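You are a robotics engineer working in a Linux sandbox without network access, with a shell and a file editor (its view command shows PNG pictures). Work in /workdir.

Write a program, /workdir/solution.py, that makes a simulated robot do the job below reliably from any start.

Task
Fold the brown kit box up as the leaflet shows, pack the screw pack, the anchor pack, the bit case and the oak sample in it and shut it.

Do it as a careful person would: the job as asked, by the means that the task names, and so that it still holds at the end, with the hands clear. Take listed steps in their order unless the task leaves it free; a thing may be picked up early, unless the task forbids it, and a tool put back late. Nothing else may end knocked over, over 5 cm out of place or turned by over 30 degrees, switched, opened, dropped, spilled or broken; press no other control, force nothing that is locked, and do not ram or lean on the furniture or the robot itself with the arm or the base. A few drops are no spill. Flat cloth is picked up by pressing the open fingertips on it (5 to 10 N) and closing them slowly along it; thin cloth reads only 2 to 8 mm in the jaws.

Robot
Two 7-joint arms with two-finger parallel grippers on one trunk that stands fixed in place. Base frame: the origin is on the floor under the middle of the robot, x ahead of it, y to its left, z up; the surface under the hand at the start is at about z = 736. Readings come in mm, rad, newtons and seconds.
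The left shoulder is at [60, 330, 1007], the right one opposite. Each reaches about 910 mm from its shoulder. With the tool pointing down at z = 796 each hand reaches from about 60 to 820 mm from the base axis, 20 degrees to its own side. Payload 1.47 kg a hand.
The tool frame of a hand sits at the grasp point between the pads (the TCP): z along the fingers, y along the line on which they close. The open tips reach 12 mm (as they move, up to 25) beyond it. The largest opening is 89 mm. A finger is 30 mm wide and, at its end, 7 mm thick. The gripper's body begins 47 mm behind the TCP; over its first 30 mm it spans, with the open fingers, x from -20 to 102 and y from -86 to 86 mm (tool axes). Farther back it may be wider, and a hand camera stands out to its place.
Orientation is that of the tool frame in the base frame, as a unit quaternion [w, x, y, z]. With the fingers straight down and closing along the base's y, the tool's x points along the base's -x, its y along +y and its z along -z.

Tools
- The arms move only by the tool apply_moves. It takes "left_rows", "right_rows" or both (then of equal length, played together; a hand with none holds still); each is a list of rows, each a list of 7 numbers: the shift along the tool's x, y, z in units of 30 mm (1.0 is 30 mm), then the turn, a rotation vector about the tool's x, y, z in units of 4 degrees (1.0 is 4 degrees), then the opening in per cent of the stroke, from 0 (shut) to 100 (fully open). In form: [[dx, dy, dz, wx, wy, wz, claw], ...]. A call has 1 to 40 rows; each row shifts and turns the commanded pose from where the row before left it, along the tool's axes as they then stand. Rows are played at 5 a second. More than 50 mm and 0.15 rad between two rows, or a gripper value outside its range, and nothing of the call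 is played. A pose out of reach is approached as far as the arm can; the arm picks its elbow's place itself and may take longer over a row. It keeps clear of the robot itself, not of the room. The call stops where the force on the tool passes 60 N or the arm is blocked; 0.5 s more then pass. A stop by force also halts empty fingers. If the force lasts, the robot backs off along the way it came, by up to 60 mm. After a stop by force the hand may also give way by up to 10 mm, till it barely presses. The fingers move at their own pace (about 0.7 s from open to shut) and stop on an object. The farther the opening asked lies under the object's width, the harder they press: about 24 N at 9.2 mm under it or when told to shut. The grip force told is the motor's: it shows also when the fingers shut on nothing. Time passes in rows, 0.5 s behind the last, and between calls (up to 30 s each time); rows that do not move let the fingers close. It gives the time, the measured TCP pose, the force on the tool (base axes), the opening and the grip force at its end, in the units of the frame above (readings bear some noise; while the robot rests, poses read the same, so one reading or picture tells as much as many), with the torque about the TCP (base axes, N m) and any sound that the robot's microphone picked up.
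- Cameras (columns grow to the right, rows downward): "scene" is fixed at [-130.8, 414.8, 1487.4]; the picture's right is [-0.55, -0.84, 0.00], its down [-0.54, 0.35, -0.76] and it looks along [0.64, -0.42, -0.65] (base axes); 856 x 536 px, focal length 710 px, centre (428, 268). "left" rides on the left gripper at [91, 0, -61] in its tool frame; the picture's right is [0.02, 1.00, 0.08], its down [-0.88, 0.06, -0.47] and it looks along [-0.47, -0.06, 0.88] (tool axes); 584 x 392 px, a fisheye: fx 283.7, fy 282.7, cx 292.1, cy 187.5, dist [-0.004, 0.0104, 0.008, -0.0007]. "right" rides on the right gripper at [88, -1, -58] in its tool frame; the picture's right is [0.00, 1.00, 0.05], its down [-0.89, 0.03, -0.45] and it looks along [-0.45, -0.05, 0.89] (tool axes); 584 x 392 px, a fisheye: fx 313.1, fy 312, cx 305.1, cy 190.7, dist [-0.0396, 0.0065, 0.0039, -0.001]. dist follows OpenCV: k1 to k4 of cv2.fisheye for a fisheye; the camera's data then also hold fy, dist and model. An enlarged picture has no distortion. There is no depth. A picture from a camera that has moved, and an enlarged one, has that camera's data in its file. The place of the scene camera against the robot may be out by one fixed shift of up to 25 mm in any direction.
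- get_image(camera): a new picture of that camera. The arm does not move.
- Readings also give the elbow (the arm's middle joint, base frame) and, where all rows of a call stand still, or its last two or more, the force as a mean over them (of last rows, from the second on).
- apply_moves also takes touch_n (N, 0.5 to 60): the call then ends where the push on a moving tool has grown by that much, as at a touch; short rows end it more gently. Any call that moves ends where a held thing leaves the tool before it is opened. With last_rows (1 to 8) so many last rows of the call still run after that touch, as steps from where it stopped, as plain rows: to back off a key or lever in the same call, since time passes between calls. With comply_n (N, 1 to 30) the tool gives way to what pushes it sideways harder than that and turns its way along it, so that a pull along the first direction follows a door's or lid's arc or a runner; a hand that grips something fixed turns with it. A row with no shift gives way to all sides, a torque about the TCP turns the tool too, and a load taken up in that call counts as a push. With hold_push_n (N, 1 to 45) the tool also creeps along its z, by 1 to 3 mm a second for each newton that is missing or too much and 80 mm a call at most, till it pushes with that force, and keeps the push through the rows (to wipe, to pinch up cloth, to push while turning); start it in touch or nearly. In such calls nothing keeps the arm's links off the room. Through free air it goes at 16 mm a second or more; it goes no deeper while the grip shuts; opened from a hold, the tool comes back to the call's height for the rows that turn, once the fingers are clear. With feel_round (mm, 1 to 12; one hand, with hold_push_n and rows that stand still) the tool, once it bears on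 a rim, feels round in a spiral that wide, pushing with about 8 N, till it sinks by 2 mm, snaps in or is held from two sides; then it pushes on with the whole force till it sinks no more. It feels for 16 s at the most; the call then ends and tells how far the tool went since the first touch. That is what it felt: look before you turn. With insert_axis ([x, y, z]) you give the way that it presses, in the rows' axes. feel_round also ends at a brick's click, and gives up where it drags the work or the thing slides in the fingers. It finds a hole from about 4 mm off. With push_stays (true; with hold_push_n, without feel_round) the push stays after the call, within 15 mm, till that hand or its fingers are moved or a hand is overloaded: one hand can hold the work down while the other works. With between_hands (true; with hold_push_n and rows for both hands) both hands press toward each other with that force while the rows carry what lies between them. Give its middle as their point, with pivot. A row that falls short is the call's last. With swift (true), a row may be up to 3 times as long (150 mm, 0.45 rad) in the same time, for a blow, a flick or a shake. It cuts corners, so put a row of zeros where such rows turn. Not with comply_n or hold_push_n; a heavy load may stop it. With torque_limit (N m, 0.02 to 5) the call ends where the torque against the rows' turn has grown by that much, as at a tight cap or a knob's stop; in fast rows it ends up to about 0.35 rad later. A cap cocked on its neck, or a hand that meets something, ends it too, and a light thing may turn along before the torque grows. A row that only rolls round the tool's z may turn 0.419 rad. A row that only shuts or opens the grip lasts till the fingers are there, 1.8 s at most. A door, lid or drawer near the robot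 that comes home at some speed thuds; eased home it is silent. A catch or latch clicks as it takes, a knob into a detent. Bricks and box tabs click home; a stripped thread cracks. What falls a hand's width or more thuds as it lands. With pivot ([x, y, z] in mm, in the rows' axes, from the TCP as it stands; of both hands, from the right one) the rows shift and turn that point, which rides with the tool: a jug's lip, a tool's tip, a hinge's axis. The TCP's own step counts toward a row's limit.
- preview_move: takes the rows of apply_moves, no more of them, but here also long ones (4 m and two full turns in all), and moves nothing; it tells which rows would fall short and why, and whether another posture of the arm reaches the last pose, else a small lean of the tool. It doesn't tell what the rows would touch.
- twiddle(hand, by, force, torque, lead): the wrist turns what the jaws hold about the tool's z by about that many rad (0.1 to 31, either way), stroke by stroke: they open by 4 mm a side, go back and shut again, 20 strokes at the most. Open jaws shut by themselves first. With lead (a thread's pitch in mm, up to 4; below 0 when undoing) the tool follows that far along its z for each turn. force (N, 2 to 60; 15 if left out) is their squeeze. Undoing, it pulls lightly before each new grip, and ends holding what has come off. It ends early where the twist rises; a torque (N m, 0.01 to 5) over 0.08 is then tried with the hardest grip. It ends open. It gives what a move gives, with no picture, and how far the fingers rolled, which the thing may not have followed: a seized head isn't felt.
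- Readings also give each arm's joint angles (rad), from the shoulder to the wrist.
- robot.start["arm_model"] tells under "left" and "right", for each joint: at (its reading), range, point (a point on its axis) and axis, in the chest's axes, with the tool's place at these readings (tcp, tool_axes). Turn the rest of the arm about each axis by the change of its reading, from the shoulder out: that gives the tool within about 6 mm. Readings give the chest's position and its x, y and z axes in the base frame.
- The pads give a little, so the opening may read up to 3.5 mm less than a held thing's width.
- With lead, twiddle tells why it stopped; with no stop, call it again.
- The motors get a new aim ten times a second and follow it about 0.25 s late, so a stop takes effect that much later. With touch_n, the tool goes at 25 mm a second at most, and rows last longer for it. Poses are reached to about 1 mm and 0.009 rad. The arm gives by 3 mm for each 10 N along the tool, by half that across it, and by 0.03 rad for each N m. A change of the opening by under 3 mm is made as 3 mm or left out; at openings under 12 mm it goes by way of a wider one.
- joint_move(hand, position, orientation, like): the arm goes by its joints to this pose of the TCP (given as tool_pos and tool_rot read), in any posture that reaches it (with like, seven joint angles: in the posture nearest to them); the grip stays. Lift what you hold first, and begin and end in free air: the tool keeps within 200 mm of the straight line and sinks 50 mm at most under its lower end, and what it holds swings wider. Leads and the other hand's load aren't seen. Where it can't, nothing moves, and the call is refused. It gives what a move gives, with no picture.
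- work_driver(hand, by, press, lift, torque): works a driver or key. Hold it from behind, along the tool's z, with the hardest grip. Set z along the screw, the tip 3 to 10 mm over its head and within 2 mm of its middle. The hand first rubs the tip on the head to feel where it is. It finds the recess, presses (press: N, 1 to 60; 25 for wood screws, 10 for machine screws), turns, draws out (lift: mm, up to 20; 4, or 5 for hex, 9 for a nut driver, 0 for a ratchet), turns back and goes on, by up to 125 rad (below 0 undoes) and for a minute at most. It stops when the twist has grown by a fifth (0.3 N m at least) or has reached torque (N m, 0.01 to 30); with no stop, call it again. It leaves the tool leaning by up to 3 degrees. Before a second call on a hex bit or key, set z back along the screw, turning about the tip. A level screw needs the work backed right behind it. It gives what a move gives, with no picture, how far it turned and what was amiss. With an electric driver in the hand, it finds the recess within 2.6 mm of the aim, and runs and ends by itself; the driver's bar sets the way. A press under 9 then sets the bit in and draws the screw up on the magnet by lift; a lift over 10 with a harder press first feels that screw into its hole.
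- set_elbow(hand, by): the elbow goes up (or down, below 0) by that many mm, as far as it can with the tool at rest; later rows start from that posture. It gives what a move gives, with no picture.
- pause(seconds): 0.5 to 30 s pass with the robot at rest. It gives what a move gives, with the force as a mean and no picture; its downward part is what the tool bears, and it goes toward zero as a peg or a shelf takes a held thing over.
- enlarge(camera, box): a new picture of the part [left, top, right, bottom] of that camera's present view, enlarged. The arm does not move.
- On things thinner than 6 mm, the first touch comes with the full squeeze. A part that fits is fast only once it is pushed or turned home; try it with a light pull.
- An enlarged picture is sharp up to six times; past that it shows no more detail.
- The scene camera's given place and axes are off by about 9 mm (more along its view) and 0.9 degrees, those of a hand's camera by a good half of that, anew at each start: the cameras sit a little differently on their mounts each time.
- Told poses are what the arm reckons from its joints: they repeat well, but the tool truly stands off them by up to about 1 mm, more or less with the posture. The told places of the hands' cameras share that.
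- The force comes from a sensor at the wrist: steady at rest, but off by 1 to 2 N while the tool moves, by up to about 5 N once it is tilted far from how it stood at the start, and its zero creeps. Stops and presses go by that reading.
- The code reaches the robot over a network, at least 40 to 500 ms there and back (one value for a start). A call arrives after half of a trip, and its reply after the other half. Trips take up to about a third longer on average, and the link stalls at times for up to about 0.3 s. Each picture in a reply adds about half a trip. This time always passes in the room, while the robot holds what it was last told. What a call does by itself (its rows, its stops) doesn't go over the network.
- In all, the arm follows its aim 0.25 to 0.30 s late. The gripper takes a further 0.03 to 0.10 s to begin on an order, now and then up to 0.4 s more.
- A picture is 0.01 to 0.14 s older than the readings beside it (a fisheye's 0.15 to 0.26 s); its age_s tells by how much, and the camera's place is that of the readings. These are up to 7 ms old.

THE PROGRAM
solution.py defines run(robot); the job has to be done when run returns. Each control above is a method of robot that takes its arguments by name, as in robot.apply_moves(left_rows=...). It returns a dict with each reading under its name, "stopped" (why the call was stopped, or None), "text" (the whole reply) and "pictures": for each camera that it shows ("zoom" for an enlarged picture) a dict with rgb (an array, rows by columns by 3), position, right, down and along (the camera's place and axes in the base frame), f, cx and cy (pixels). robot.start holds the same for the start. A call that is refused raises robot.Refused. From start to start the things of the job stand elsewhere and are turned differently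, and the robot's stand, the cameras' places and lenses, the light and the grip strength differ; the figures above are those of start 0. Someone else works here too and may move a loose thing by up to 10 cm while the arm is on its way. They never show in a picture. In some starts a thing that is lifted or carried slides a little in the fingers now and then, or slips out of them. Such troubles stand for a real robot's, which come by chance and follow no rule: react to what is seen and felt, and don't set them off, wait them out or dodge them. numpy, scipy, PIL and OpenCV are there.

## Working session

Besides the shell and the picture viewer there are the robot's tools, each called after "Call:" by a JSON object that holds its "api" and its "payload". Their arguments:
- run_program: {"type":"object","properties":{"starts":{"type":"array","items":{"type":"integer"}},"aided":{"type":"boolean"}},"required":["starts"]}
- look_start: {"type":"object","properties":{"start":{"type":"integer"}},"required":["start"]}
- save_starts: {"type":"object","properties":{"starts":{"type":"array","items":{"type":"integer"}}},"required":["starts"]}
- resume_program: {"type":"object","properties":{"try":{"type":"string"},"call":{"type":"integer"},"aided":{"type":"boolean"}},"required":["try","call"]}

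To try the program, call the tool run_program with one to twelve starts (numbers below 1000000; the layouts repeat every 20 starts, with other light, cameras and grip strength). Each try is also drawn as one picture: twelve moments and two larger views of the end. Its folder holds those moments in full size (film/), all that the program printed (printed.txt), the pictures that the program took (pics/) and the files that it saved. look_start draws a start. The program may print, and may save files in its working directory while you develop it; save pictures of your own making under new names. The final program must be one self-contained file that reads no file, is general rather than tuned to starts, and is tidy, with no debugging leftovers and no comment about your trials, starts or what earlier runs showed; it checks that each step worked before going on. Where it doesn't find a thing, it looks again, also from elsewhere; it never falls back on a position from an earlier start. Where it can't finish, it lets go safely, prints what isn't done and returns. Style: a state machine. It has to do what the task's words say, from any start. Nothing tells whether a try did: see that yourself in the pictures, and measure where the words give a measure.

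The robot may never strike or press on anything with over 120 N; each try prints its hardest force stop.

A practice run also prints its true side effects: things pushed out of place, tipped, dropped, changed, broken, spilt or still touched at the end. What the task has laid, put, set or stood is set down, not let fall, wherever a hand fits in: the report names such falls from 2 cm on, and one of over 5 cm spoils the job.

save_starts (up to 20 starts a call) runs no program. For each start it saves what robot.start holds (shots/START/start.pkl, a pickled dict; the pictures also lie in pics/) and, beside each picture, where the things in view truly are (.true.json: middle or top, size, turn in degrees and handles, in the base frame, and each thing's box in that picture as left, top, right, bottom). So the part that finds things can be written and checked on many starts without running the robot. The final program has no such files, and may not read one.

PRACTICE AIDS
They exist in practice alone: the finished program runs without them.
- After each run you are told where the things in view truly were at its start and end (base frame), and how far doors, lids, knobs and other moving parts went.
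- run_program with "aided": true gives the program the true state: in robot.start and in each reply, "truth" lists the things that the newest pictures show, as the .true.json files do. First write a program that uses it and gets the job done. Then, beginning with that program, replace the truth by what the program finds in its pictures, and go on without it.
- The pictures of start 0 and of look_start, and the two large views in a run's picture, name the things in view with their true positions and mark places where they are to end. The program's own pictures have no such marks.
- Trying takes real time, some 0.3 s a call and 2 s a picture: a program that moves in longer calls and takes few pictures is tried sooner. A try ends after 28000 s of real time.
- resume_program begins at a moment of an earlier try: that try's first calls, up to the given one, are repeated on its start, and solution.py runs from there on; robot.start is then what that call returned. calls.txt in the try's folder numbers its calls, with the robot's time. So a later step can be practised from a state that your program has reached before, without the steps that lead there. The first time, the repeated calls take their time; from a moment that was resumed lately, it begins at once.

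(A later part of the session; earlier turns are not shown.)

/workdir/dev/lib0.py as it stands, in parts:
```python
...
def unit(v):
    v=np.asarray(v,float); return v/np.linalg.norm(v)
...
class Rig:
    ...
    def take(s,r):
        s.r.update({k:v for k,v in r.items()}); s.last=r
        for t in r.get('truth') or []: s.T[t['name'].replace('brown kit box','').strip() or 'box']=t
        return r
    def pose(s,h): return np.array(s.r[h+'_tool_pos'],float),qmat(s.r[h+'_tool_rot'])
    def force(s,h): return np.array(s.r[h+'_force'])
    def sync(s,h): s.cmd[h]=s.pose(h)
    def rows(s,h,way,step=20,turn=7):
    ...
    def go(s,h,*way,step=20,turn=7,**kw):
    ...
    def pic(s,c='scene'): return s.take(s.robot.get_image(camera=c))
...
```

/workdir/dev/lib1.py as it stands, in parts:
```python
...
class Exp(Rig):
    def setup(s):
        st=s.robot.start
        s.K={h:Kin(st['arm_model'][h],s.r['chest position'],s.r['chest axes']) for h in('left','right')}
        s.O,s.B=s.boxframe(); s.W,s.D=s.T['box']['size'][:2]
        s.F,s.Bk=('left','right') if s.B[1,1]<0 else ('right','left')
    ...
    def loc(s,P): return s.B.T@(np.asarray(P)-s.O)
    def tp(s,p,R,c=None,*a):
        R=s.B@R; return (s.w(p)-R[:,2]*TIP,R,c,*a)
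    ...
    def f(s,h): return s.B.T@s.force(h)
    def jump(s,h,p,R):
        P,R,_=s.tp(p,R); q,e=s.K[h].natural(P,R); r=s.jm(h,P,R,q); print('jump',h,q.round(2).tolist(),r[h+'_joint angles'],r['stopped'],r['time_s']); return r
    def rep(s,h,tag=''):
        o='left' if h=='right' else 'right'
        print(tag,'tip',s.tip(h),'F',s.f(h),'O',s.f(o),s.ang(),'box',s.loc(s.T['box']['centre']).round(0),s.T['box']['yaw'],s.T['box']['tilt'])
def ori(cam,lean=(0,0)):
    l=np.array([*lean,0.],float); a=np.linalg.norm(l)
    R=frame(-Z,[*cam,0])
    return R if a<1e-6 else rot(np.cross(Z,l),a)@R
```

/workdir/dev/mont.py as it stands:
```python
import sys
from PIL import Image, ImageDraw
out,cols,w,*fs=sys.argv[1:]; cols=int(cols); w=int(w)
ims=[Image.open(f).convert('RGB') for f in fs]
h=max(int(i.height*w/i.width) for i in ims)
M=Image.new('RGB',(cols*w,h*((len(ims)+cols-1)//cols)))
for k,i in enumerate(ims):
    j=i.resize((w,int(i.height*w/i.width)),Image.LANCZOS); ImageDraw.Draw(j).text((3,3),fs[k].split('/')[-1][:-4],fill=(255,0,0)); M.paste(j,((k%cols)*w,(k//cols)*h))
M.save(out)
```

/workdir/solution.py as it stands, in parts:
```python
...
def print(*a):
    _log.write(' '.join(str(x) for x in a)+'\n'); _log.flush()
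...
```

```bash
cd /workdir; R=$(dev/last); cat $R/log.txt; python3 dev/mont.py dev/v.png 2 600 $(ls $R/pics/*.png | grep -v /000_) $R/film/11*
```

```text
  REM ['left hand out of reach, approached as far as the arm can: row 3 (row 3: the arm is stretched; short by 18.0 mm and 0.052 rad)']
  OFF left [ 15.4   5.9 -24. ] [0.344, 1.328, -0.077, 0.428, 0.183, 1.573, 2.08]
down tip [-158.6  -22.4   26.5] F [-0.2 -0.1  0.2] O [ 4.4  0.5 19.7]  box [ 1. -1.  2.] -168.0 0
  REM ['left hand out of reach, approached as far as the arm can: row 3 (row 3: the arm is stretched; short by 4.0 mm and 0.017 rad)']
  OFF left [  7.4   1.6 -17.4] [0.335, 1.389, -0.072, 0.332, 0.182, 1.614, 2.086]
in tip [-158.1  -24.9   20. ] F [-0.1  0.1  0.1] O [ 4.1  0.4 19.6]  box [ 1. -1.  2.] -168.0 0
  REM ['left hand out of reach, approached as far as the arm can: row 1 (row 1: the arm is stretched; short by 4.0 mm and 0.017 rad)']
  OFF left [  5.2   1.1 -13.2] [0.337, 1.375, -0.073, 0.358, 0.183, 1.6, 2.082]
a10 M=-13 tip [-158.9  -25.    19.9] F [0.4 0.2 0.2] O [ 4.3  0.5 20.1]  box [ 1. -1.  2.] -168.0 0
  REM ['left hand out of reach, approached as far as the arm can: row 1 (row 1: the arm is stretched; short by 4.0 mm and 0.017 rad)']
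  OFF left [ 4.1 -1.  -8. ] [0.333, 1.367, -0.068, 0.377, 0.185, 1.597, 2.079]
a15 M=-13 tip [-157.5  -26.7   18.4] F [-0.   0.3  0.3] O [ 3.8  0.3 19.4]  box [ 1. -1.  2.] -168.0 0
  REM ['left hand out of reach, approached as far as the arm can: row 1 (row 1: the arm is stretched; short by 5.0 mm and 0.035 rad)']
  OFF left [ 1.5 -1.4 -3.9] [0.333, 1.367, -0.068, 0.38, 0.185, 1.595, 2.079]
a20 M=-4 tip [-157.   -26.6   17.7] F [-0.   0.4  0.1] O [ 3.9  0.1 19.6]  box [ 1. -1.  2.] -168.0 0
  OFF left [ 2.1 -0.5 -0.7] [0.333, 1.367, -0.061, 0.374, 0.19, 1.625, 2.084]
a30 M=2 tip [-149.   -25.8   20.1] F [-0.1  0.1  0. ] O [ 3.5 -0.  19.3]  box [-0. -1.  2.] -168.0 0
a45 M=6 tip [-144.2  -24.2   26.5] F [-0.2  0.5  0. ] O [ 3.4 -0.1 19.4]  box [-0. -1.  2.] -168.0 0
a35 M=-12 tip [-146.6  -25.3   20.8] F [-0.2  0.5  0.5] O [ 3.4 -0.  19.3]  box [-0. -1.  2.] -168.0 0
  REM ['left hand out of reach, approached as far as the arm can: row 1 (row 1: the arm is stretched; short by 6.0 mm and 0.0 rad)']
  OFF left [ 5.2  0.8 -9. ] [0.332, 1.381, -0.045, 0.346, 0.175, 1.644, 2.093]
a20 M=-9 tip [-146.6  -25.3   20.9] F [-0.2  0.2  0.3] O [ 3.2  0.  19.3]  box [-0. -1.  2.] -168.0 0
  REM ['left hand out of reach, approached as far as the arm can: row 3 (row 3: the arm is stretched; short by 7.0 mm and 0.0 rad)']
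  OFF left [ 4.   0.2 -5.4] [0.328, 1.372, -0.03, 0.389, 0.161, 1.602, 2.086]
a10 M=1 tip [-149.6  -25.6   10.5] F [-0.1  0.4  0. ] O [ 3.2  0.  19.3]  box [-0. -1.  2.] -168.0 0
a45 M=4 tip [-143.5  -25.8   26. ] F [-0.3  0.3  0.1] O [ 2.9  0.2 19.3]  box [-0. -1.  2.] -168.0 0
a60 M=10 tip [-135.   -25.4   33.2] F [-0.2  0.4 -0.1] O [ 3.2  0.2 19. ]  box [-0. -1.  2.] -168.0 0
a75 M=17 tip [-125.4  -25.5   37.6] F [-0.4  0.3  0. ] O [ 3.  -0.1 19. ]  box [-0. -1.  2.] -168.0 0
a90 M=-2 tip [-115.9  -25.6   39.5] F [0.1 0.3 0. ] O [ 3.3 -0.1 18.8]  box [-0. -1.  2.] -168.0 0
a80 M=-2 tip [-122.8  -25.4   38.4] F [0.  0.2 0.1] O [ 2.8  0.1 18.9]  box [-0. -1.  2.] -168.0 0
a70 M=4 tip [-129.3  -25.8   36.1] F [-0.2  0.2  0.1] O [ 3.1  0.1 19. ]  box [-0. -1.  2.] -168.0 0
a60 M=2 tip [-135.6  -25.9   32.8] F [-0.1  0.4  0.1] O [ 2.9 -0.2 18.7]  box [-0. -1.  2.] -168.0 0
a45 M=-7 tip [-143.3  -25.4   26.5] F [0.1 0.2 0.1] O [ 2.9 -0.1 18.9]  box [-0. -1.  2.] -168.0 0
a90 M=5 tip [-115.8  -25.7   39.7] F [-0.1  0.3 -0.1] O [ 2.8 -0.3 18.8]  box [-0. -1.  2.] -168.0 0
a105 M=8 tip [-105.2  -25.1   38.7] F [-0.2  0.4 -0.1] O [ 2.6 -0.1 18.8]  box [-0. -1.  2.] -168.0 0
a120 M=7 tip [-95.2 -25.3  35.2] F [-0.3  0.3 -0.1] O [ 2.8 -0.2 18.9]  box [-0. -1.  2.] -168.0 0
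a110 M=1 tip [-102.2  -25.1   37.8] F [-0.   0.3  0. ] O [ 2.7 -0.2 19. ]  box [-1. -1.  2.] -168.0 0
a100 M=0 tip [-108.9  -25.4   39. ] F [-0.   0.3 -0.2] O [ 2.6 -0.1 18.9]  box [-1. -1.  2.] -168.0 0
a90 M=9 tip [-115.6  -25.3   39.6] F [-0.2  0.4 -0.1] O [ 2.6 -0.1 18.8]  box [-1. -1.  2.] -168.0 0
a70 M=-2 tip [-129.4  -25.9   36.8] F [0.  0.1 0.1] O [ 2.8 -0.1 18.8]  box [-1. -1.  2.] -168.0 0
later tip [-129.4  -25.9   36.8] F [-0.2  0.1 -0.1] O [ 2.4 -0.1 18.7]  box [-1. -1.  2.] -168.0 0
a100 M=9 tip [-108.8  -25.4   39.4] F [-0.3  0.2 -0.3] O [ 2.4 -0.3 20.4]  box [-1. -1.  2.] -168.0 0
a120 M=8 tip [-95.8 -25.1  35.3] F [-0.4  0.1 -0.3] O [ 2.5 -0.4 20.2]  box [-1. -1.  2.] -168.0 0
a140 M=-3 tip [-85.  -25.3  26.4] F [-0.2  0.4 -0.3] O [ 2.2 -0.5 20.1]  box [-1. -1.  2.] -168.0 0
a100 M=8 tip [-109.   -25.4   39.3] F [-0.3  0.3 -0.3] O [ 2.4 -0.3 19.9]  box [-1. -1.  2.] -168.0 0
a80 M=11 tip [-122.9  -25.7   38.3] F [-0.3  0.3 -0.1] O [ 2.2 -0.2 19.8]  box [-1. -1.  2.] -168.0 0
```

Call:
{"api": "save_starts", "payload": {"starts": [28,48,68,88,108,128,148,168]}}

```text
shots/28: start.pkl, pics/000_scene.true.json, pics/000_right.true.json, pics/000_left.true.json
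shots/48: start.pkl, pics/000_scene.true.json, pics/000_right.true.json, pics/000_left.true.json
shots/68: start.pkl, pics/000_scene.true.json, pics/000_right.true.json, pics/000_left.true.json
shots/88: start.pkl, pics/000_scene.true.json, pics/000_right.true.json, pics/000_left.true.json
shots/108: start.pkl, pics/000_scene.true.json, pics/000_right.true.json, pics/000_left.true.json
shots/128: start.pkl, pics/000_scene.true.json, pics/000_right.true.json, pics/000_left.true.json
shots/148: start.pkl, pics/000_scene.true.json, pics/000_right.true.json, pics/000_left.true.json
shots/168: start.pkl, pics/000_scene.true.json, pics/000_right.true.json, pics/000_left.true.json
```

```bash
cd /workdir
python3 -c "
import pickle
for s in [28, 48, 68, 88, 108, 128, 148, 168]:
    p=pickle.load(open(f'shots/{s}/start.pkl','rb'))['pictures']['scene']; print(s,p['position'],p['f'])
"; python3 dev/mont.py dev/v.png 4 400 shots/{28,48,68,88,108,128,148,168}/pics/000_scene.png
```

```text
28 [ 228.2 -646.8 1444.4] 736.3
48 [ 160.3 -237.7 2068.9] 736.3
68 [-144.4 -692.1 2241.8] 736.3
88 [ 249.    85.2 1749.1] 664.8
108 [  89.   105.7 2065.5] 736.3
128 [-138.5 -846.5 1543.6] 736.3
148 [ 157.3 -126.1 1713.8] 722.7
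168 [ 247.7 -657.9 1439.7] 736.3
```

View /workdir/dev/v.png

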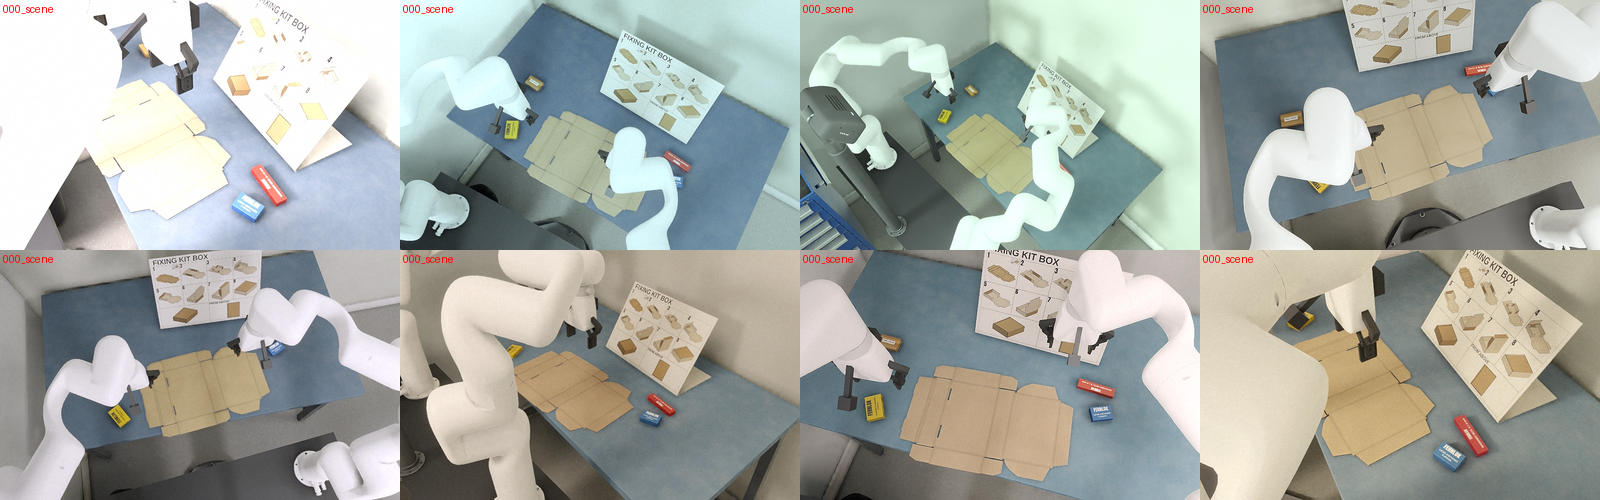

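```bash
cd /workdir && cat >> dev/lib1.py <<'E'
def both(g,wl,wr,step=20,turn=7,**kw):
    (a,ea,ca),(b,eb,cb)=g.rows('left',wl,step,turn),g.rows('right',wr,step,turn)
    n=max(len(a),len(b)); a+=[[0]*6+[ca]]*(n-len(a)); b+=[[0]*6+[cb]]*(n-len(b))
    r=g.take(g.robot.apply_moves(left_rows=a,right_rows=b,**kw)); g.cmd={'left':ea,'right':eb}; g.claw={'left':ca,'right':cb}
    rem=[l for l in r['text'].split('\n') if not l.startswith(('time_s','left_','right_','chest','left joints allow','right joints allow')) and 'as was asked' not in l]
    if rem: print('  REM',rem); g.sync('left'); g.sync('right')
    return r
def hold(g,h,p,R,c,n=20):
    g.go(h,g.tp([*p,70],R,c),g.tp([*p,12],R,c),step=40); g.go(h,g.tp([*p,-20],R),step=4,touch_n=3)
    g.go(h,*[(None,)]*6,hold_push_n=n,push_stays=True,insert_axis=(g.cmd[h][1].T@-Z).tolist()); g.rep(h,'hold')
sd=lambda a:np.sin(np.radians(a)); cd=lambda a:np.cos(np.radians(a))
E
cat > dev/e3.py <<'E'
def run(robot):
    g=Exp(robot); g.setup(); F,B=g.F,g.Bk; W,D=g.W,g.D
    print({n:(g.loc(t['centre'])[:2].round().tolist(),g.loc(t['pivot'])[:2].round().tolist()) for n,t in g.T.items() if 'pivot' in t})
    H=abs(g.loc(g.T['wall top']['pivot'])[1])-D/2
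    RB=ori((0,1),(0,25)); L=4
    def cor(x,z,L): return g.tp([-W/2-x-7*cd(L),-25,z-7*sd(L)],ori((0,-1),(-L,0)),0)
    def at(a,r): return cor(r*cd(a)+1.5*sd(a),1.5+r*sd(a)-1.5*cd(a),15)
    both(g,[(None,None,0)],[(None,None,100)])
    g.jump(F,[-W/2-H-15,-25,120],ori((0,-1),(-L,0)))
    g.jump(B,[0,45,120],RB)
    hold(g,B,[0,45],RB,100)
    still=[(None,)]*3
    g.go(F,cor(H+8,12,L),step=40); g.go(F,cor(H+8,-8,L),step=2,touch_n=2); g.rep(F,'table')
    g.pic(F)
    g.go(F,(g.cmd[F][0]+Z*0.5,));
    g.go(F,(g.cmd[F][0]+g.B[:,0]*18,),step=1.5,touch_n=2); g.rep(F,'edge')
    g.go(F,(g.cmd[F][0]+g.B[:,0]*4,),step=2); g.rep(F,'load')
    e=g.cmd[F][0]
    g.go(F,*[(e-g.B[:,0]*(H*cd(a)-H)+Z*H*sd(a),) for a in (5,10,15,20)],step=10); g.rep(F,f'arc')
    g.go(F,cor(H+8,20,15),cor(H+8,5,15)); g.rep(F,'down')
    g.go(F,cor(H-2,5,15),step=3); g.rep(F,'in')
    for a,r in ((12,H-3),(20,H-7),(30,40),(45,40),(35,40),(20,40),(60,40),(90,40),(80,40),(70,40),(60,40),(45,40),(90,40),(105,40),(120,40),(110,40),(100,40),(90,40),(70,40)):
        g.go(F,at(a,r),*still,step=6); f=g.f(F); g.rep(F,f'a{a} M={-r*(f[0]*sd(a)+f[2]*cd(a)):.0f}')
        if a==30 and g.T['left side']['now']<10: return
    g.take(robot.pause(seconds=20)); g.rep(F,'later')
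    for a,r in ((100,40),(120,40),(140,40),(100,40),(80,40)):
        g.go(F,at(a,r),*still,step=6); f=g.f(F); g.rep(F,f'a{a} M={-r*(f[0]*sd(a)+f[2]*cd(a)):.0f}')
    g.pic(F)
E
dev/mk dev/lib0.py dev/kin.py dev/lib1.py dev/e3.py
```

```text
(no output)
```

Call:
{"api": "run_program", "payload": {"starts": [148], "aided": true}}

```text
start 148: the program ran to its end; ended at 36 s after 18 calls; force stops 0; side effects: kit box is still touched; picture: runs/012_start148/film.png
truly, at the start (base frame, mm): brown kit box middle [464.0, 28.0, 741.0], turned 180.0 degrees; screw pack middle [437.0, 307.0, 749.0], turned 26.0 degrees; brown kit box inside top [464.0, 26.0, 743.0], turned 180.0 degrees; anchor pack middle [544.0, -363.0, 750.0], turned -73.0 degrees; bit case middle [624.0, -342.0, 749.0], turned 81.0 degrees; oak sample middle [663.0, 338.0, 749.0], turned -96.0 degrees; brown kit box left lid wing middle [585.0, -173.0, 741.0], turned to 0.0 degrees (shut 90.0, open 0.0); leaflet middle [829.0, -150.0, 873.0], turned -97.0 degrees; brown kit box left back ear middle [595.0, -73.0, 741.0], turned to 0.0 degrees (shut 90.0, open 0.0); brown kit box lid flap middle [463.0, -261.0, 741.0], turned to 0.0 degrees (shut 90.0, open 0.0); brown kit box lid middle [463.0, -170.0, 741.0], turned to 0.0 degrees (shut 90.0, open 0.0); brown kit box inner wall middle [464.0, 184.0, 741.0], turned to -0.0 degrees (shut 90.0, open 0.0); brown kit box wall top middle [464.0, 157.0, 741.0], turned to -0.0 degrees (shut 90.0, open 0.0); brown kit box front wall middle [464.0, 129.0, 741.0], turned to -0.0 degrees (shut 90.0, open 0.0); brown kit box right front ear middle [332.0, 132.0, 741.0], turned to -0.0 degrees (shut 90.0, open 0.0); brown kit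 box back wall middle [463.0, -74.0, 741.0], turned to -0.0 degrees (shut 90.0, open 0.0)
truly, at the end (base frame, mm): brown kit box middle [467.0, 30.0, 741.0], turned 180.0 degrees; screw pack middle [437.0, 307.0, 749.0], turned 26.0 degrees; brown kit box inside top [467.0, 28.0, 743.0], turned 180.0 degrees; bit case middle [624.0, -342.0, 749.0], turned 81.0 degrees; brown kit box back wall middle [467.0, -72.0, 742.0], turned to 0.0 degrees (shut 90.0, open 0.0); brown kit box left side middle [599.0, 30.0, 741.0], turned to 0.0 degrees (shut 90.0, open 0.0); brown kit box left front ear middle [599.0, 133.0, 742.0], turned to 0.0 degrees (shut 90.0, open 0.0); brown kit box left back ear middle [599.0, -71.0, 742.0], turned to 0.0 degrees (shut 90.0, open 0.0); brown kit box right back ear middle [335.0, -71.0, 742.0], turned to 0.0 degrees (shut 90.0, open 0.0); brown kit box lid middle [467.0, -167.0, 742.0], turned to -0.0 degrees (shut 90.0, open 0.0); brown kit box right side middle [335.0, 30.0, 742.0], turned to 0.0 degrees (shut 90.0, open 0.0); brown kit box front wall middle [467.0, 131.0, 742.0], turned to 0.0 degrees (shut 90.0, open 0.0); brown kit box wall top middle [467.0, 159.0, 742.0], turned to -0.0 degrees (shut 90.0, open 0.0); brown kit box left lid wing middle [588.0, -171.0, 742.0], turned to 0.0 degrees (shut 90.0, open 0.0); brown kit box right lid wing middle [345.0, -170.0, 742.0], turned to 0.0 degrees (shut 90.0, open 0.0); brown kit box inner wall middle [467.0, 186.0, 742.0], turned to -0.0 degrees (shut 90.0, open 0.0)
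truly, parts that move: brown kit box left lid wing turns from 90 (shut) to 0 (open) degrees: 0 at the start, 0 to 0 on the way, 0 at the end; brown kit box left back ear turns from 90 (shut) to 0 (open) degrees: 0 at the start, 0 to 0 on the way, 0 at the end; brown kit box lid flap turns from 90 (shut) to 0 (open) degrees: 0 at the start, 0 to 0 on the way, 0 at the end; brown kit box lid turns from 90 (shut) to 0 (open) degrees: 0 at the start, 0 to 0 on the way, -0 at the end; brown kit box inner wall turns from 90 (shut) to 0 (open) degrees: -0 at the start, -0 to -0 on the way, -0 at the end; brown kit box wall top turns from 90 (shut) to 0 (open) degrees: -0 at the start, -0 to -0 on the way, -0 at the end; brown kit box front wall turns from 90 (shut) to 0 (open) degrees: -0 at the start, -0 to -0 on the way, 0 at the end; brown kit box right front ear turns from 90 (shut) to 0 (open) degrees: -0 at the start, -0 to -0 on the way, -0 at the end
```

```bash
cd /workdir; R=$(dev/last); cat $R/log.txt; python3 dev/mont.py dev/v.png 3 500 $(ls $R/pics/*.png | grep -v /000_) $R/film/11*
```

```text
{'left lid wing': ([-121.0, 201.0], [-102.0, 198.0]), 'left back ear': ([-131.0, 101.0], [-132.0, 74.0]), 'lid flap': ([1.0, 289.0], [1.0, 269.0]), 'lid': ([1.0, 198.0], [1.0, 126.0]), 'inner wall': ([0.0, -156.0], [0.0, -132.0]), 'wall top': ([0.0, -129.0], [0.0, -125.0]), 'front wall': ([0.0, -101.0], [0.0, -76.0]), 'right front ear': ([132.0, -104.0], [133.0, -73.0]), 'back wall': ([1.0, 102.0], [-0.0, 77.0])}
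jump left [0.43, 0.72, 0.01, 1.24, 0.03, 1.25, 2.0] [0.454, 0.723, -0.024, 1.232, 0.049, 1.253, 1.986] None 7.5
jump right [0.46, 0.11, 0.08, 2.25, 0.63, 0.65, 1.63] [0.361, 0.112, 0.178, 2.25, 0.613, 0.642, 1.639] None 13.0
hold tip [-2.9 43.  -2. ] F [ 5.   2.3 20.7] O [-0.1  0.1  0. ]  box [-2. -1.  1.] 180.0 0
table tip [-170.6  -24.1    0.4] F [-0.3 -0.   0.1] O [ 4.3  1.7 20.1]  box [-3. -1.  1.] 180.0 0
edge tip [-170.1  -25.4    0.4] F [-0.1 -0.   0.1] O [ 3.8  1.4 20. ]  box [-3. -2.  1.] 180.0 0
load tip [-166.6  -24.7    0.2] F [-1.3 -0.4  1.7] O [ 3.7  1.4 19.8]  box [-3. -2.  1.] 180.0 0
arc tip [-162.4  -24.5   15.7] F [-0.3 -0.   0. ] O [ 3.7  1.2 20.1] ls=1 box [-3. -2.  1.] 180.0 0
down tip [-170.6  -24.4    3.2] F [-0.2 -0.   0.2] O [ 3.9  1.2 19.9] ls=1 box [-3. -2.  1.] 180.0 0
in tip [-160.   -24.     2.7] F [-0.1  0.2  0.1] O [ 3.5  1.  19.8]  box [-3. -2.  1.] 180.0 0
a12 M=-2 tip [-158.4  -24.8    7.2] F [-0.3  0.3  0.1] O [ 3.6  1.2 19.8]  box [-3. -2.  1.] 180.0 0
a20 M=8 tip [-152.8  -24.8   11.7] F [-0.3 -0.  -0.1] O [ 3.5  1.3 19.7]  box [-3. -2.  1.] 180.0 0
a30 M=9 tip [-149.1  -24.2   17.9] F [-0.3  0.2 -0.1] O [ 3.4  1.  19.8]  box [-3. -2.  1.] 180.0 0
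```

```bash
cd /workdir && cat >> dev/lib1.py <<'E'
def hold(g,h,p,R,c,n=20):
    g.go(h,g.tp([*p,70],R,c),g.tp([*p,12],R,c),step=40); g.go(h,g.tp([*p,-20],R),step=4,touch_n=3)
    p0=g.pose(h)[0]; kw=dict(hold_push_n=n,push_stays=True,insert_axis=(g.cmd[h][1].T@-Z).tolist())
    g.go(h,*[(None,)]*6,**kw); g.rep(h,'hold')
    d=(p0-g.pose(h)[0]+0.4*g.force(h))*[1,1,0]
    g.go(h,(g.cmd[h][0]+d,),*[(None,)]*2,**kw); g.rep(h,'hold2')
def axis(g,h,v): return (g.cmd[h][1].T@g.B@unit(v)).tolist()
def reach(w):
    # fingertip beyond TCP at opening w
    return 24.3-0.0635*w-0.00085*w*w
def pad(g,p,R,c,out):
    # p: tip edge of the pad of the finger on the side `out`
    w=c*0.888; R=g.B@R; y=R[:,1]*np.sign(R[:,1]@g.B@np.asarray(out,float)); return (g.w(p)-y*w/2-R[:,2]*reach(w),R,c)
E
cat > dev/e3.py <<'E'
def run(robot):
    g=Exp(robot); g.setup(); F,B=g.F,g.Bk; W,D=g.W,g.D
    H=49.5
    RB=ori((0,1),(0,25)); L=6
    def cor(x,z,L): return pad(g,[-W/2-x,-30,z],ori((0,-1),(-L,0)),100,[-1,0,0])
    def at(a,r): return cor(r*cd(a)+1.5*sd(a),1.5+r*sd(a)-1.5*cd(a),20)
    hold(g,B,[0,45],RB,100)
    still=[(None,)]*3
    g.go(F,cor(H+6,50,L),cor(H+6,12,L),step=40); g.go(F,cor(H+6,-8,L),step=2,touch_n=3); g.rep(F,'table')
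    g.go(F,(g.cmd[F][0]+Z*0.7,),*still,*still,hold_push_n=8,insert_axis=axis(g,F,[1,0,0])); g.rep(F,'load'); 
    e=g.cmd[F][0]
    g.go(F,*[(e-g.B[:,0]*(H*cd(a)-H)+Z*H*sd(a),) for a in (5,10,15,20)],step=10,hold_push_n=8,insert_axis=axis(g,F,[1,0,0])); g.rep(F,f'arc')
    g.go(F,(g.cmd[F][0]-g.B[:,0]*15,)); g.sync(F); g.rep(F,'off')
    g.go(F,cor(H+8,20,20),cor(H+8,4,20)); g.rep(F,'down')
    g.go(F,cor(H-2,4,20),step=3); g.rep(F,'in')
    for a,r in ((12,H-3),(20,H-7),(30,40),(45,40),(35,40),(20,40),(60,40),(90,40),(80,40),(70,40),(60,40),(45,40),(90,40),(105,40),(120,40),(110,40),(100,40),(90,40),(70,40)):
        g.go(F,at(a,r),*still,step=6); f=g.f(F); g.rep(F,f'a{a} M={-r*(f[0]*sd(a)+f[2]*cd(a)):.0f}')
        if a==20: g.pic(F)
        if a==30 and g.T['left side']['now']<10: return
    g.take(robot.pause(seconds=20)); g.rep(F,'later')
    for a,r in ((100,40),(120,40),(140,40),(100,40),(80,40)):
        g.go(F,at(a,r),*still,step=6); f=g.f(F); g.rep(F,f'a{a} M={-r*(f[0]*sd(a)+f[2]*cd(a)):.0f}')
    g.pic(F)
E
dev/mk dev/lib0.py dev/kin.py dev/lib1.py dev/e3.py
```

```text
(no output)
```

Call:
{"api": "resume_program", "payload": {"try": "012_start148", "call": 3, "aided": true}}

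```text
start 148: the program ran to its end; ended at 96 s after 39 calls; force stops 0; side effects: kit box is still touched; kit box left side is still touched; picture: runs/013_start148/film.png
truly, at the start (base frame, mm): brown kit box middle [464.0, 28.0, 741.0], turned 180.0 degrees; screw pack middle [437.0, 307.0, 749.0], turned 26.0 degrees; brown kit box inside top [464.0, 26.0, 743.0], turned 180.0 degrees; anchor pack middle [544.0, -363.0, 750.0], turned -73.0 degrees; bit case middle [624.0, -342.0, 749.0], turned 81.0 degrees; oak sample middle [663.0, 338.0, 749.0], turned -96.0 degrees; brown kit box left lid wing middle [585.0, -173.0, 741.0], turned to 0.0 degrees (shut 90.0, open 0.0); leaflet middle [829.0, -150.0, 873.0], turned -97.0 degrees; brown kit box left back ear middle [595.0, -73.0, 741.0], turned to 0.0 degrees (shut 90.0, open 0.0); brown kit box lid flap middle [463.0, -261.0, 741.0], turned to 0.0 degrees (shut 90.0, open 0.0); brown kit box lid middle [463.0, -170.0, 741.0], turned to 0.0 degrees (shut 90.0, open 0.0); brown kit box inner wall middle [464.0, 184.0, 741.0], turned to -0.0 degrees (shut 90.0, open 0.0); brown kit box wall top middle [464.0, 157.0, 741.0], turned to -0.0 degrees (shut 90.0, open 0.0); brown kit box front wall middle [464.0, 129.0, 741.0], turned to -0.0 degrees (shut 90.0, open 0.0); brown kit box right front ear middle [332.0, 132.0, 741.0], turned to -0.0 degrees (shut 90.0, open 0.0); brown kit box back wall middle [463.0, -74.0, 741.0], turned to -0.0 degrees (shut 90.0, open 0.0)
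truly, at the end (base frame, mm): brown kit box middle [463.0, 28.0, 741.0], turned -179.0 degrees; screw pack middle [437.0, 307.0, 749.0], turned 26.0 degrees; brown kit box inside top [463.0, 27.0, 743.0], turned -179.0 degrees; anchor pack middle [544.0, -363.0, 750.0], turned -73.0 degrees; bit case middle [624.0, -342.0, 749.0], turned 81.0 degrees; brown kit box back wall middle [464.0, -73.0, 741.0], turned to 0.0 degrees (shut 90.0, open 0.0); brown kit box left side middle [575.0, 30.0, 766.0], turned to 78.0 degrees (shut 90.0, open 0.0); brown kit box left front ear middle [574.0, 134.0, 765.0], turned to -0.0 degrees (shut 90.0, open 0.0); brown kit box left back ear middle [577.0, -71.0, 765.0], turned to -0.0 degrees (shut 90.0, open 0.0); brown kit box front wall middle [462.0, 130.0, 742.0], turned to -0.0 degrees (shut 90.0, open 0.0); brown kit box right back ear middle [333.0, -74.0, 742.0], turned to 0.0 degrees (shut 90.0, open 0.0); brown kit box right side middle [331.0, 27.0, 742.0], turned to 0.0 degrees (shut 90.0, open 0.0); brown kit box wall top middle [461.0, 157.0, 742.0], turned to 0.0 degrees (shut 90.0, open 0.0); brown kit box lid middle [466.0, -169.0, 741.0], turned to -0.0 degrees (shut 90.0, open 0.0); brown kit box inner wall middle [461.0, 185.0, 742.0], turned to 0.0 degrees (shut 90.0, open 0.0); brown kit box right lid wing middle [344.0, -174.0, 742.0], turned to 0.0 degrees (shut 90.0, open 0.0)
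truly, parts that move: brown kit box left lid wing turns from 90 (shut) to 0 (open) degrees: 0 at the start, 0 to 0 on the way, 0 at the end; brown kit box left back ear turns from 90 (shut) to 0 (open) degrees: 0 at the start, 0 to 0 on the way, -0 at the end; brown kit box lid flap turns from 90 (shut) to 0 (open) degrees: 0 at the start, 0 to 0 on the way, 0 at the end; brown kit box lid turns from 90 (shut) to 0 (open) degrees: 0 at the start, 0 to 0 on the way, -0 at the end; brown kit box inner wall turns from 90 (shut) to 0 (open) degrees: -0 at the start, -0 to -0 on the way, 0 at the end; brown kit box wall top turns from 90 (shut) to 0 (open) degrees: -0 at the start, -0 to -0 on the way, 0 at the end; brown kit box front wall turns from 90 (shut) to 0 (open) degrees: -0 at the start, -0 to -0 on the way, -0 at the end; brown kit box right front ear turns from 90 (shut) to 0 (open) degrees: -0 at the start, -0 to -0 on the way, -0 at the end
```

```bash
cd /workdir; R=$(dev/last); cat $R/log.txt; python3 dev/mont.py dev/v.png 3 500 $(ls $R/pics/*.png | grep -v /000_) $R/film/11*
```

```text
hold tip [-2.8 43.  -2.1] F [ 4.8  2.1 19.1] O [-0.1  0.1  0. ]  box [-2. -1.  1.] 180.0 0
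hold2 tip [-1.8 43.1 -2.3] F [ 0.  -3.6 19. ] O [-0.1  0.1 -0.1]  box [-2. -1.  1.] 180.0 0
table tip [-117.   -30.1   -6.8] F [ 0.4 -0.1  0.7] O [ 0.5 -3.2 19.2]  box [-2. -1.  1.] 180.0 0
  OFF left [ 7.9 -1.  -1.3] [0.489, 0.703, -0.021, 1.644, 0.072, 0.88, 1.998]
load tip [-109.4  -31.1   -4.8] F [-7.1  0.2 -0.3] O [ 3.6 -0.9 21.2] ls=3 box [ 0. -1.  1.] -179.0 0
arc tip [-105.1  -31.6   10.5] F [-6.4 -0.2 -2.3] O [ 4.2 -0.9 20.2] ls=21 box [ 1. -1.  1.] -179.0 0
  OFF left [4.  1.7 1.1] [0.485, 0.703, -0.024, 1.592, 0.072, 0.939, 1.997]
off tip [-117.3  -29.5   11. ] F [-0.2 -0.   0. ] O [ 4.1 -0.8 20.2] ls=4 box [ 1. -1.  1.] -179.0 0
down tip [-118.7  -30.1    7.7] F [-0.3  0.1  0. ] O [ 3.7 -1.2 19.7] ls=4 box [ 1. -1.  1.] -179.0 0
in tip [-108.6  -30.2    7.4] F [-1.   0.4 -0.2] O [ 4.  -1.1 20.1] ls=4 box [ 1. -1.  1.] -179.0 0
a12 M=62 tip [-107.6  -30.3   12.7] F [-2.7  0.6 -0.8] O [ 4. -1. 20.] ls=10 box [ 0. -1.  1.] -179.0 0
a20 M=157 tip [-104.8  -31.3   18.7] F [-7.2  1.  -1.3] O [ 4.2 -1.1 20.4] ls=18 box [ 1. -1.  1.] -179.0 0
a30 M=185 tip [-100.6  -31.8   25.4] F [-8.4  0.4 -0.5] O [ 5.3 -0.6 21. ] ls=26 box [ 3. -1.  1.] -179.0 0
a45 M=198 tip [-95.1 -31.8  34.3] F [-7.4  0.1  0.4] O [ 5.2 -0.5 21. ] ls=38 box [ 3. -1.  1.] -179.0 0
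a35 M=108 tip [-98.6 -31.9  28.9] F [-6.4 -0.2  1.2] O [ 5.2 -0.4 21. ] ls=31 box [ 3. -1.  1.] -179.0 0
a20 M=20 tip [-103.   -31.7   19.5] F [-6.1 -0.3  1.7] O [ 5.2 -0.6 20.9] ls=19 box [ 3. -1.  1.] -179.0 0
a60 M=190 tip [-87.7 -31.5  41.8] F [-6.7  0.2  2.1] O [ 5.2 -0.4 21. ] ls=51 box [ 3. -1.  1.] -179.0 0
a90 M=164 tip [-65.7 -31.1  47.1] F [-4.1 -0.   2.5] O [ 5.  -0.6 21. ] ls=81 box [ 3. -1.  1.] -179.0 0
a80 M=105 tip [-71.3 -31.2  44.7] F [-2.8 -0.2  0.8] O [ 5.1 -0.5 20.9] ls=73 box [ 3. -1.  1.] -179.0 0
a70 M=80 tip [-76.6 -30.7  41.6] F [-1.8 -0.  -0.9] O [ 5.1 -0.3 21. ] ls=66 box [ 3. -1.  1.] -179.0 0
a60 M=68 tip [-82.3 -30.4  38.3] F [-1.8 -0.2 -0.3] O [ 4.8 -0.2 20.8] ls=58 box [ 2. -1.  1.] -179.0 0
a45 M=37 tip [-90.4 -30.5  31.4] F [-1.1  0.9 -0.2] O [ 4.6 -0.3 20.7] ls=46 box [2. 0. 1.] -179.0 0
a90 M=144 tip [-63.4 -30.7  43.9] F [-3.6  0.6 -1. ] O [ 4.7 -0.3 20.8] ls=84 box [2. 0. 1.] -179.0 0
a105 M=149 tip [-53.5 -30.6  44.1] F [-3.8  0.6  0.2] O [ 4.5 -0.3 20.7] ls=98 box [2. 0. 1.] -179.0 0
a120 M=146 tip [-43.9 -30.3  41.4] F [-2.6 -0.2  2.8] O [ 4.4 -0.3 20.6] ls=113 box [2. 0. 1.] -179.0 0
a110 M=113 tip [-50.  -30.5  43.2] F [-2.2  0.3  2.2] O [ 4.7 -0.1 20.7] ls=104 box [2. 0. 1.] -179.0 0
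a100 M=70 tip [-56.  -30.5  44.2] F [-1.8  1.  -0.1] O [ 4.5 -0.4 20.7] ls=95 box [2. 0. 1.] -179.0 0
a90 M=60 tip [-63.1 -30.5  44. ] F [-1.5 -0.4 -1.2] O [ 4.5 -0.3 20.7] ls=85 box [2. 0. 1.] -179.0 0
a70 M=33 tip [-76.2 -30.6  41.5] F [-0.8  0.4 -0.2] O [ 4.2 -0.3 20.5] ls=67 box [2. 0. 1.] -179.0 0
later tip [-76.2 -30.5  41.6] F [-1.2  0.6  0.2] O [ 3.9 -0.7 20.1] ls=68 box [1. 0. 1.] -179.0 0
a100 M=82 tip [-55.6 -30.7  43.8] F [-2.2  0.1 -0.6] O [ 3.9 -0.7 20.3] ls=97 box [1. 0. 1.] -179.0 0
a120 M=139 tip [-43.9 -30.4  41. ] F [-3.5  0.8  0.9] O [ 4.  -0.6 20.1] ls=114 box [1. 0. 1.] -179.0 0
a140 M=153 tip [-32.5 -30.3  33.6] F [-2.5  0.8  2.9] O [ 3.8 -0.6 20.1] ls=134 box [1. 0. 1.] -179.0 0
a100 M=43 tip [-55.8 -30.9  44.7] F [-1.2 -0.2 -0.6] O [ 3.9 -0.6 20.1] ls=97 box [1. 0. 1.] -179.0 0
a80 M=31 tip [-69.4 -30.4  43.9] F [-0.7  0.2 -0.5] O [ 3.9 -0.7 20.1] ls=78 box [1. 0. 1.] -179.0 0
```

```bash
cd /workdir && tail -3 $(dev/last)/calls.txt; cat > dev/e3.py <<'E'
def run(robot):
    g=Exp(robot); g.setup(); F,B=g.F,g.Bk; W,D=g.W,g.D
    H=49.5
    def cor(x,z,L): return pad(g,[-W/2-x,-30,z],ori((0,-1),(-L,0)),100,[-1,0,0])
    def shut(x,z,L): return g.tp([-W/2-x-7*cd(L),-30,z-7*sd(L)],ori((0,-1),(-L,0)),0)
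    def at(a,r): return shut(r*cd(a)+1.5*sd(a),1.5+r*sd(a)-1.5*cd(a),10)
    still=[(None,)]*3
    def free(tag):
        g.go(F,shut(20,45,10),shut(65,45,10),step=15); g.rep(F,tag)
    g.go(F,cor(40,35,20),cor(60,35,20),step=10); g.rep(F,'free134')
    g.take(robot.pause(seconds=10)); g.rep(F,'later')
    g.go(F,cor(60,80,20),shut(65,80,10),shut(65,28,10))
    def fold(amax,r=38):
        g.go(F,shut(65,28,10),*[at(a,r) for a in np.arange(45,amax+1,15)],at(amax,r),*still,step=12); f=g.f(F); a=amax; g.rep(F,f'a{a} M={-r*(f[0]*sd(a)+f[2]*cd(a)):.0f}')
    fold(140); free('free')
    fold(140); g.take(robot.pause(seconds=15)); g.rep(F,'held'); free('free')
    fold(160); free('free')
    fold(175); g.pic('scene'); free('free')
    g.take(robot.pause(seconds=10)); g.rep(F,'later')
    fold(175); g.go(F,(g.cmd[F][0]+Z*3-g.B[:,0]*25,),step=8); g.go(F,*still,*still,*still,hold_push_n=25); g.rep(F,'pressed'); g.sync(F);g.go(F,(g.cmd[F][0]+Z*10,)); free('free')
    g.take(robot.pause(seconds=10)); g.rep(F,'later')
E
dev/mk dev/lib0.py dev/kin.py dev/lib1.py dev/e3.py
```

```text
40 93.7 s apply_moves
41 95.5 s apply_moves
42 95.7 s get_image
```

Call:
{"api": "resume_program", "payload": {"try": "013_start148", "call": 42, "aided": true}}

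```text
start 148: the program ran to its end; ended at 184 s after 20 calls; force stops 0; side effects: kit box is still touched; picture: runs/014_start148/film.png
truly, at the start (base frame, mm): brown kit box middle [464.0, 28.0, 741.0], turned 180.0 degrees; screw pack middle [437.0, 307.0, 749.0], turned 26.0 degrees; brown kit box inside top [464.0, 26.0, 743.0], turned 180.0 degrees; anchor pack middle [544.0, -363.0, 750.0], turned -73.0 degrees; bit case middle [624.0, -342.0, 749.0], turned 81.0 degrees; oak sample middle [663.0, 338.0, 749.0], turned -96.0 degrees; brown kit box left lid wing middle [585.0, -173.0, 741.0], turned to 0.0 degrees (shut 90.0, open 0.0); leaflet middle [829.0, -150.0, 873.0], turned -97.0 degrees; brown kit box left back ear middle [595.0, -73.0, 741.0], turned to 0.0 degrees (shut 90.0, open 0.0); brown kit box lid flap middle [463.0, -261.0, 741.0], turned to 0.0 degrees (shut 90.0, open 0.0); brown kit box lid middle [463.0, -170.0, 741.0], turned to 0.0 degrees (shut 90.0, open 0.0); brown kit box inner wall middle [464.0, 184.0, 741.0], turned to -0.0 degrees (shut 90.0, open 0.0); brown kit box wall top middle [464.0, 157.0, 741.0], turned to -0.0 degrees (shut 90.0, open 0.0); brown kit box front wall middle [464.0, 129.0, 741.0], turned to -0.0 degrees (shut 90.0, open 0.0); brown kit box right front ear middle [332.0, 132.0, 741.0], turned to -0.0 degrees (shut 90.0, open 0.0); brown kit box back wall middle [463.0, -74.0, 741.0], turned to -0.0 degrees (shut 90.0, open 0.0)
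truly, at the end (base frame, mm): brown kit box middle [464.0, 28.0, 741.0], turned -179.0 degrees; screw pack middle [437.0, 307.0, 749.0], turned 26.0 degrees; brown kit box inside top [464.0, 26.0, 743.0], turned -179.0 degrees; anchor pack middle [544.0, -363.0, 750.0], turned -73.0 degrees; bit case middle [624.0, -342.0, 749.0], turned 81.0 degrees; brown kit box back wall middle [466.0, -74.0, 742.0], turned to 0.0 degrees (shut 90.0, open 0.0); brown kit box left side middle [572.0, 29.0, 766.0], turned to 89.6 degrees (shut 90.0, open 0.0); brown kit box left front ear middle [588.0, 128.0, 766.0], turned to -34.1 degrees (shut 90.0, open 0.0); brown kit box left back ear middle [588.0, -67.0, 766.0], turned to -34.1 degrees (shut 90.0, open 0.0); brown kit box right back ear middle [334.0, -75.0, 742.0], turned to 0.0 degrees (shut 90.0, open 0.0); brown kit box right side middle [332.0, 26.0, 742.0], turned to 0.0 degrees (shut 90.0, open 0.0); brown kit box lid middle [467.0, -170.0, 742.0], turned to -0.0 degrees (shut 90.0, open 0.0); brown kit box front wall middle [463.0, 129.0, 742.0], turned to 0.0 degrees (shut 90.0, open 0.0); brown kit box wall top middle [463.0, 157.0, 742.0], turned to -0.0 degrees (shut 90.0, open 0.0); brown kit box right lid wing middle [345.0, -174.0, 742.0], turned to 0.0 degrees (shut 90.0, open 0.0); brown kit box left lid wing middle [588.0, -171.0, 742.0], turned to 0.0 degrees (shut 90.0, open 0.0)
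truly, parts that move: brown kit box left lid wing turns from 90 (shut) to 0 (open) degrees: 0 at the start, 0 to 0 on the way, 0 at the end; brown kit box left back ear turns from 90 (shut) to 0 (open) degrees: 0 at the start, -68.7 to 0 on the way, -34.1 at the end; brown kit box lid flap turns from 90 (shut) to 0 (open) degrees: 0 at the start, 0 to 0 on the way, 0 at the end; brown kit box lid turns from 90 (shut) to 0 (open) degrees: 0 at the start, 0 to 0 on the way, -0 at the end; brown kit box inner wall turns from 90 (shut) to 0 (open) degrees: -0 at the start, -0 to -0 on the way, -0 at the end; brown kit box wall top turns from 90 (shut) to 0 (open) degrees: -0 at the start, -0 to -0 on the way, -0 at the end; brown kit box front wall turns from 90 (shut) to 0 (open) degrees: -0 at the start, -0 to -0 on the way, 0 at the end; brown kit box right front ear turns from 90 (shut) to 0 (open) degrees: -0 at the start, -0 to -0 on the way, -0 at the end
```

```bash
cd /workdir; R=$(dev/last); cat $R/log.txt
```

```text
free134 tip [-121.   -30.3   37.7] F [-0.2  0.2  0. ] O [ 4.  -0.6 20.2] ls=70 box [0. 0. 1.] -179.0 0
later tip [-120.7  -30.1   38.3] F [-0.3  0.   0.1] O [ 3.4 -0.6 19.8] ls=70 box [-1.  0.  1.] -179.0 0
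a140 M=184 tip [-87.5 -30.7  27.6] F [-3.8 -1.3  3.1] O [ 3.2 -0.5 19.8] lbe=-1 lfe=-1 ls=135 box [-1.  0.  1.] -179.0 0
free tip [-179.   -30.4   44.1] F [-0.2  0.   0.2] O [ 3.5 -0.5 19.8] lbe=-1 lfe=-1 ls=74 box [-1.  0.  1.] -179.0 0
a140 M=178 tip [-87.6 -30.2  27.3] F [-3.2 -1.9  3.4] O [ 3.3 -0.4 19.7] lbe=-2 lfe=-2 ls=135 box [-1.  0.  1.] -179.0 0
held tip [-87.5 -29.9  27.3] F [-3.1 -1.6  3.2] O [ 3.4  0.1 19.7] lbe=-2 lfe=-2 ls=135 box [-1.  0.  1.] -179.0 0
free tip [-179.3  -30.3   43.4] F [-0.3 -0.1  0.2] O [ 3.7  0.3 20.2] lbe=-1 lfe=-1 ls=80 box [-1.  0.  1.] -179.0 0
a160 M=492 tip [-83.7 -30.1  22.8] F [-3.5 -2.2 12.5] O [ 3.1  0.  19.4] lbe=-18 lfe=-18 ls=143 box [-1.  0.  1.] -179.0 0
free tip [-179.8  -30.2   43.7] F [-0.3 -0.1  0.1] O [ 3.9  0.5 20.4] lbe=-5 lfe=-5 ls=82 box [-1.  0.  1.] -179.0 0
a175 M=786 tip [-83.6 -29.6  19. ] F [-3.  -4.1 20.5] O [ 2.9 -0.1 19.3] lbe=-33 lfe=-33 ls=148 box [-1.  0.  1.] -179.0 0
free tip [-179.3  -30.5   43.3] F [-0.2  0.   0.2] O [ 3.5  0.1 20. ] lbe=-19 lfe=-19 ls=86 box [-1.  0.  1.] -179.0 0
later tip [-178.9  -30.5   43.2] F [-0.3  0.   0.2] O [ 3.  -0.1 19.3] lbe=-19 lfe=-19 ls=86 box [-1.  0.  1.] -179.0 0
a175 M=673 tip [-80.5 -29.9  14.1] F [ 0.3 -3.6 17.8] O [ 2.6 -0.1 19.1] lbe=-69 lfe=-69 ls=159 box [-1.  0.  1.] -179.0 0
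pressed tip [-105.4  -27.7    5.7] F [-1.  -2.  24.8] O [ 2.3 -0.  18.6] lbe=-40 lfe=-40 ls=148 box [-1.  1.  1.] -179.0 0
  OFF left [ 6.3 -2.4 19.9] [0.428, 0.946, -0.035, 1.115, 0.103, 1.264, 1.951]
free tip [-172.2  -32.8   24. ] F [-0.2 -0.1 -0.2] O [ 3.8  0.3 19.9] lbe=-34 lfe=-34 ls=90 box [-1.  0.  1.] -179.0 0
later tip [-172.   -32.4   24.3] F [-0.2 -0.1  0. ] O [ 3.1  0.2 19.6] lbe=-34 lfe=-34 ls=90 box [-1.  0.  1.] -179.0 0
```

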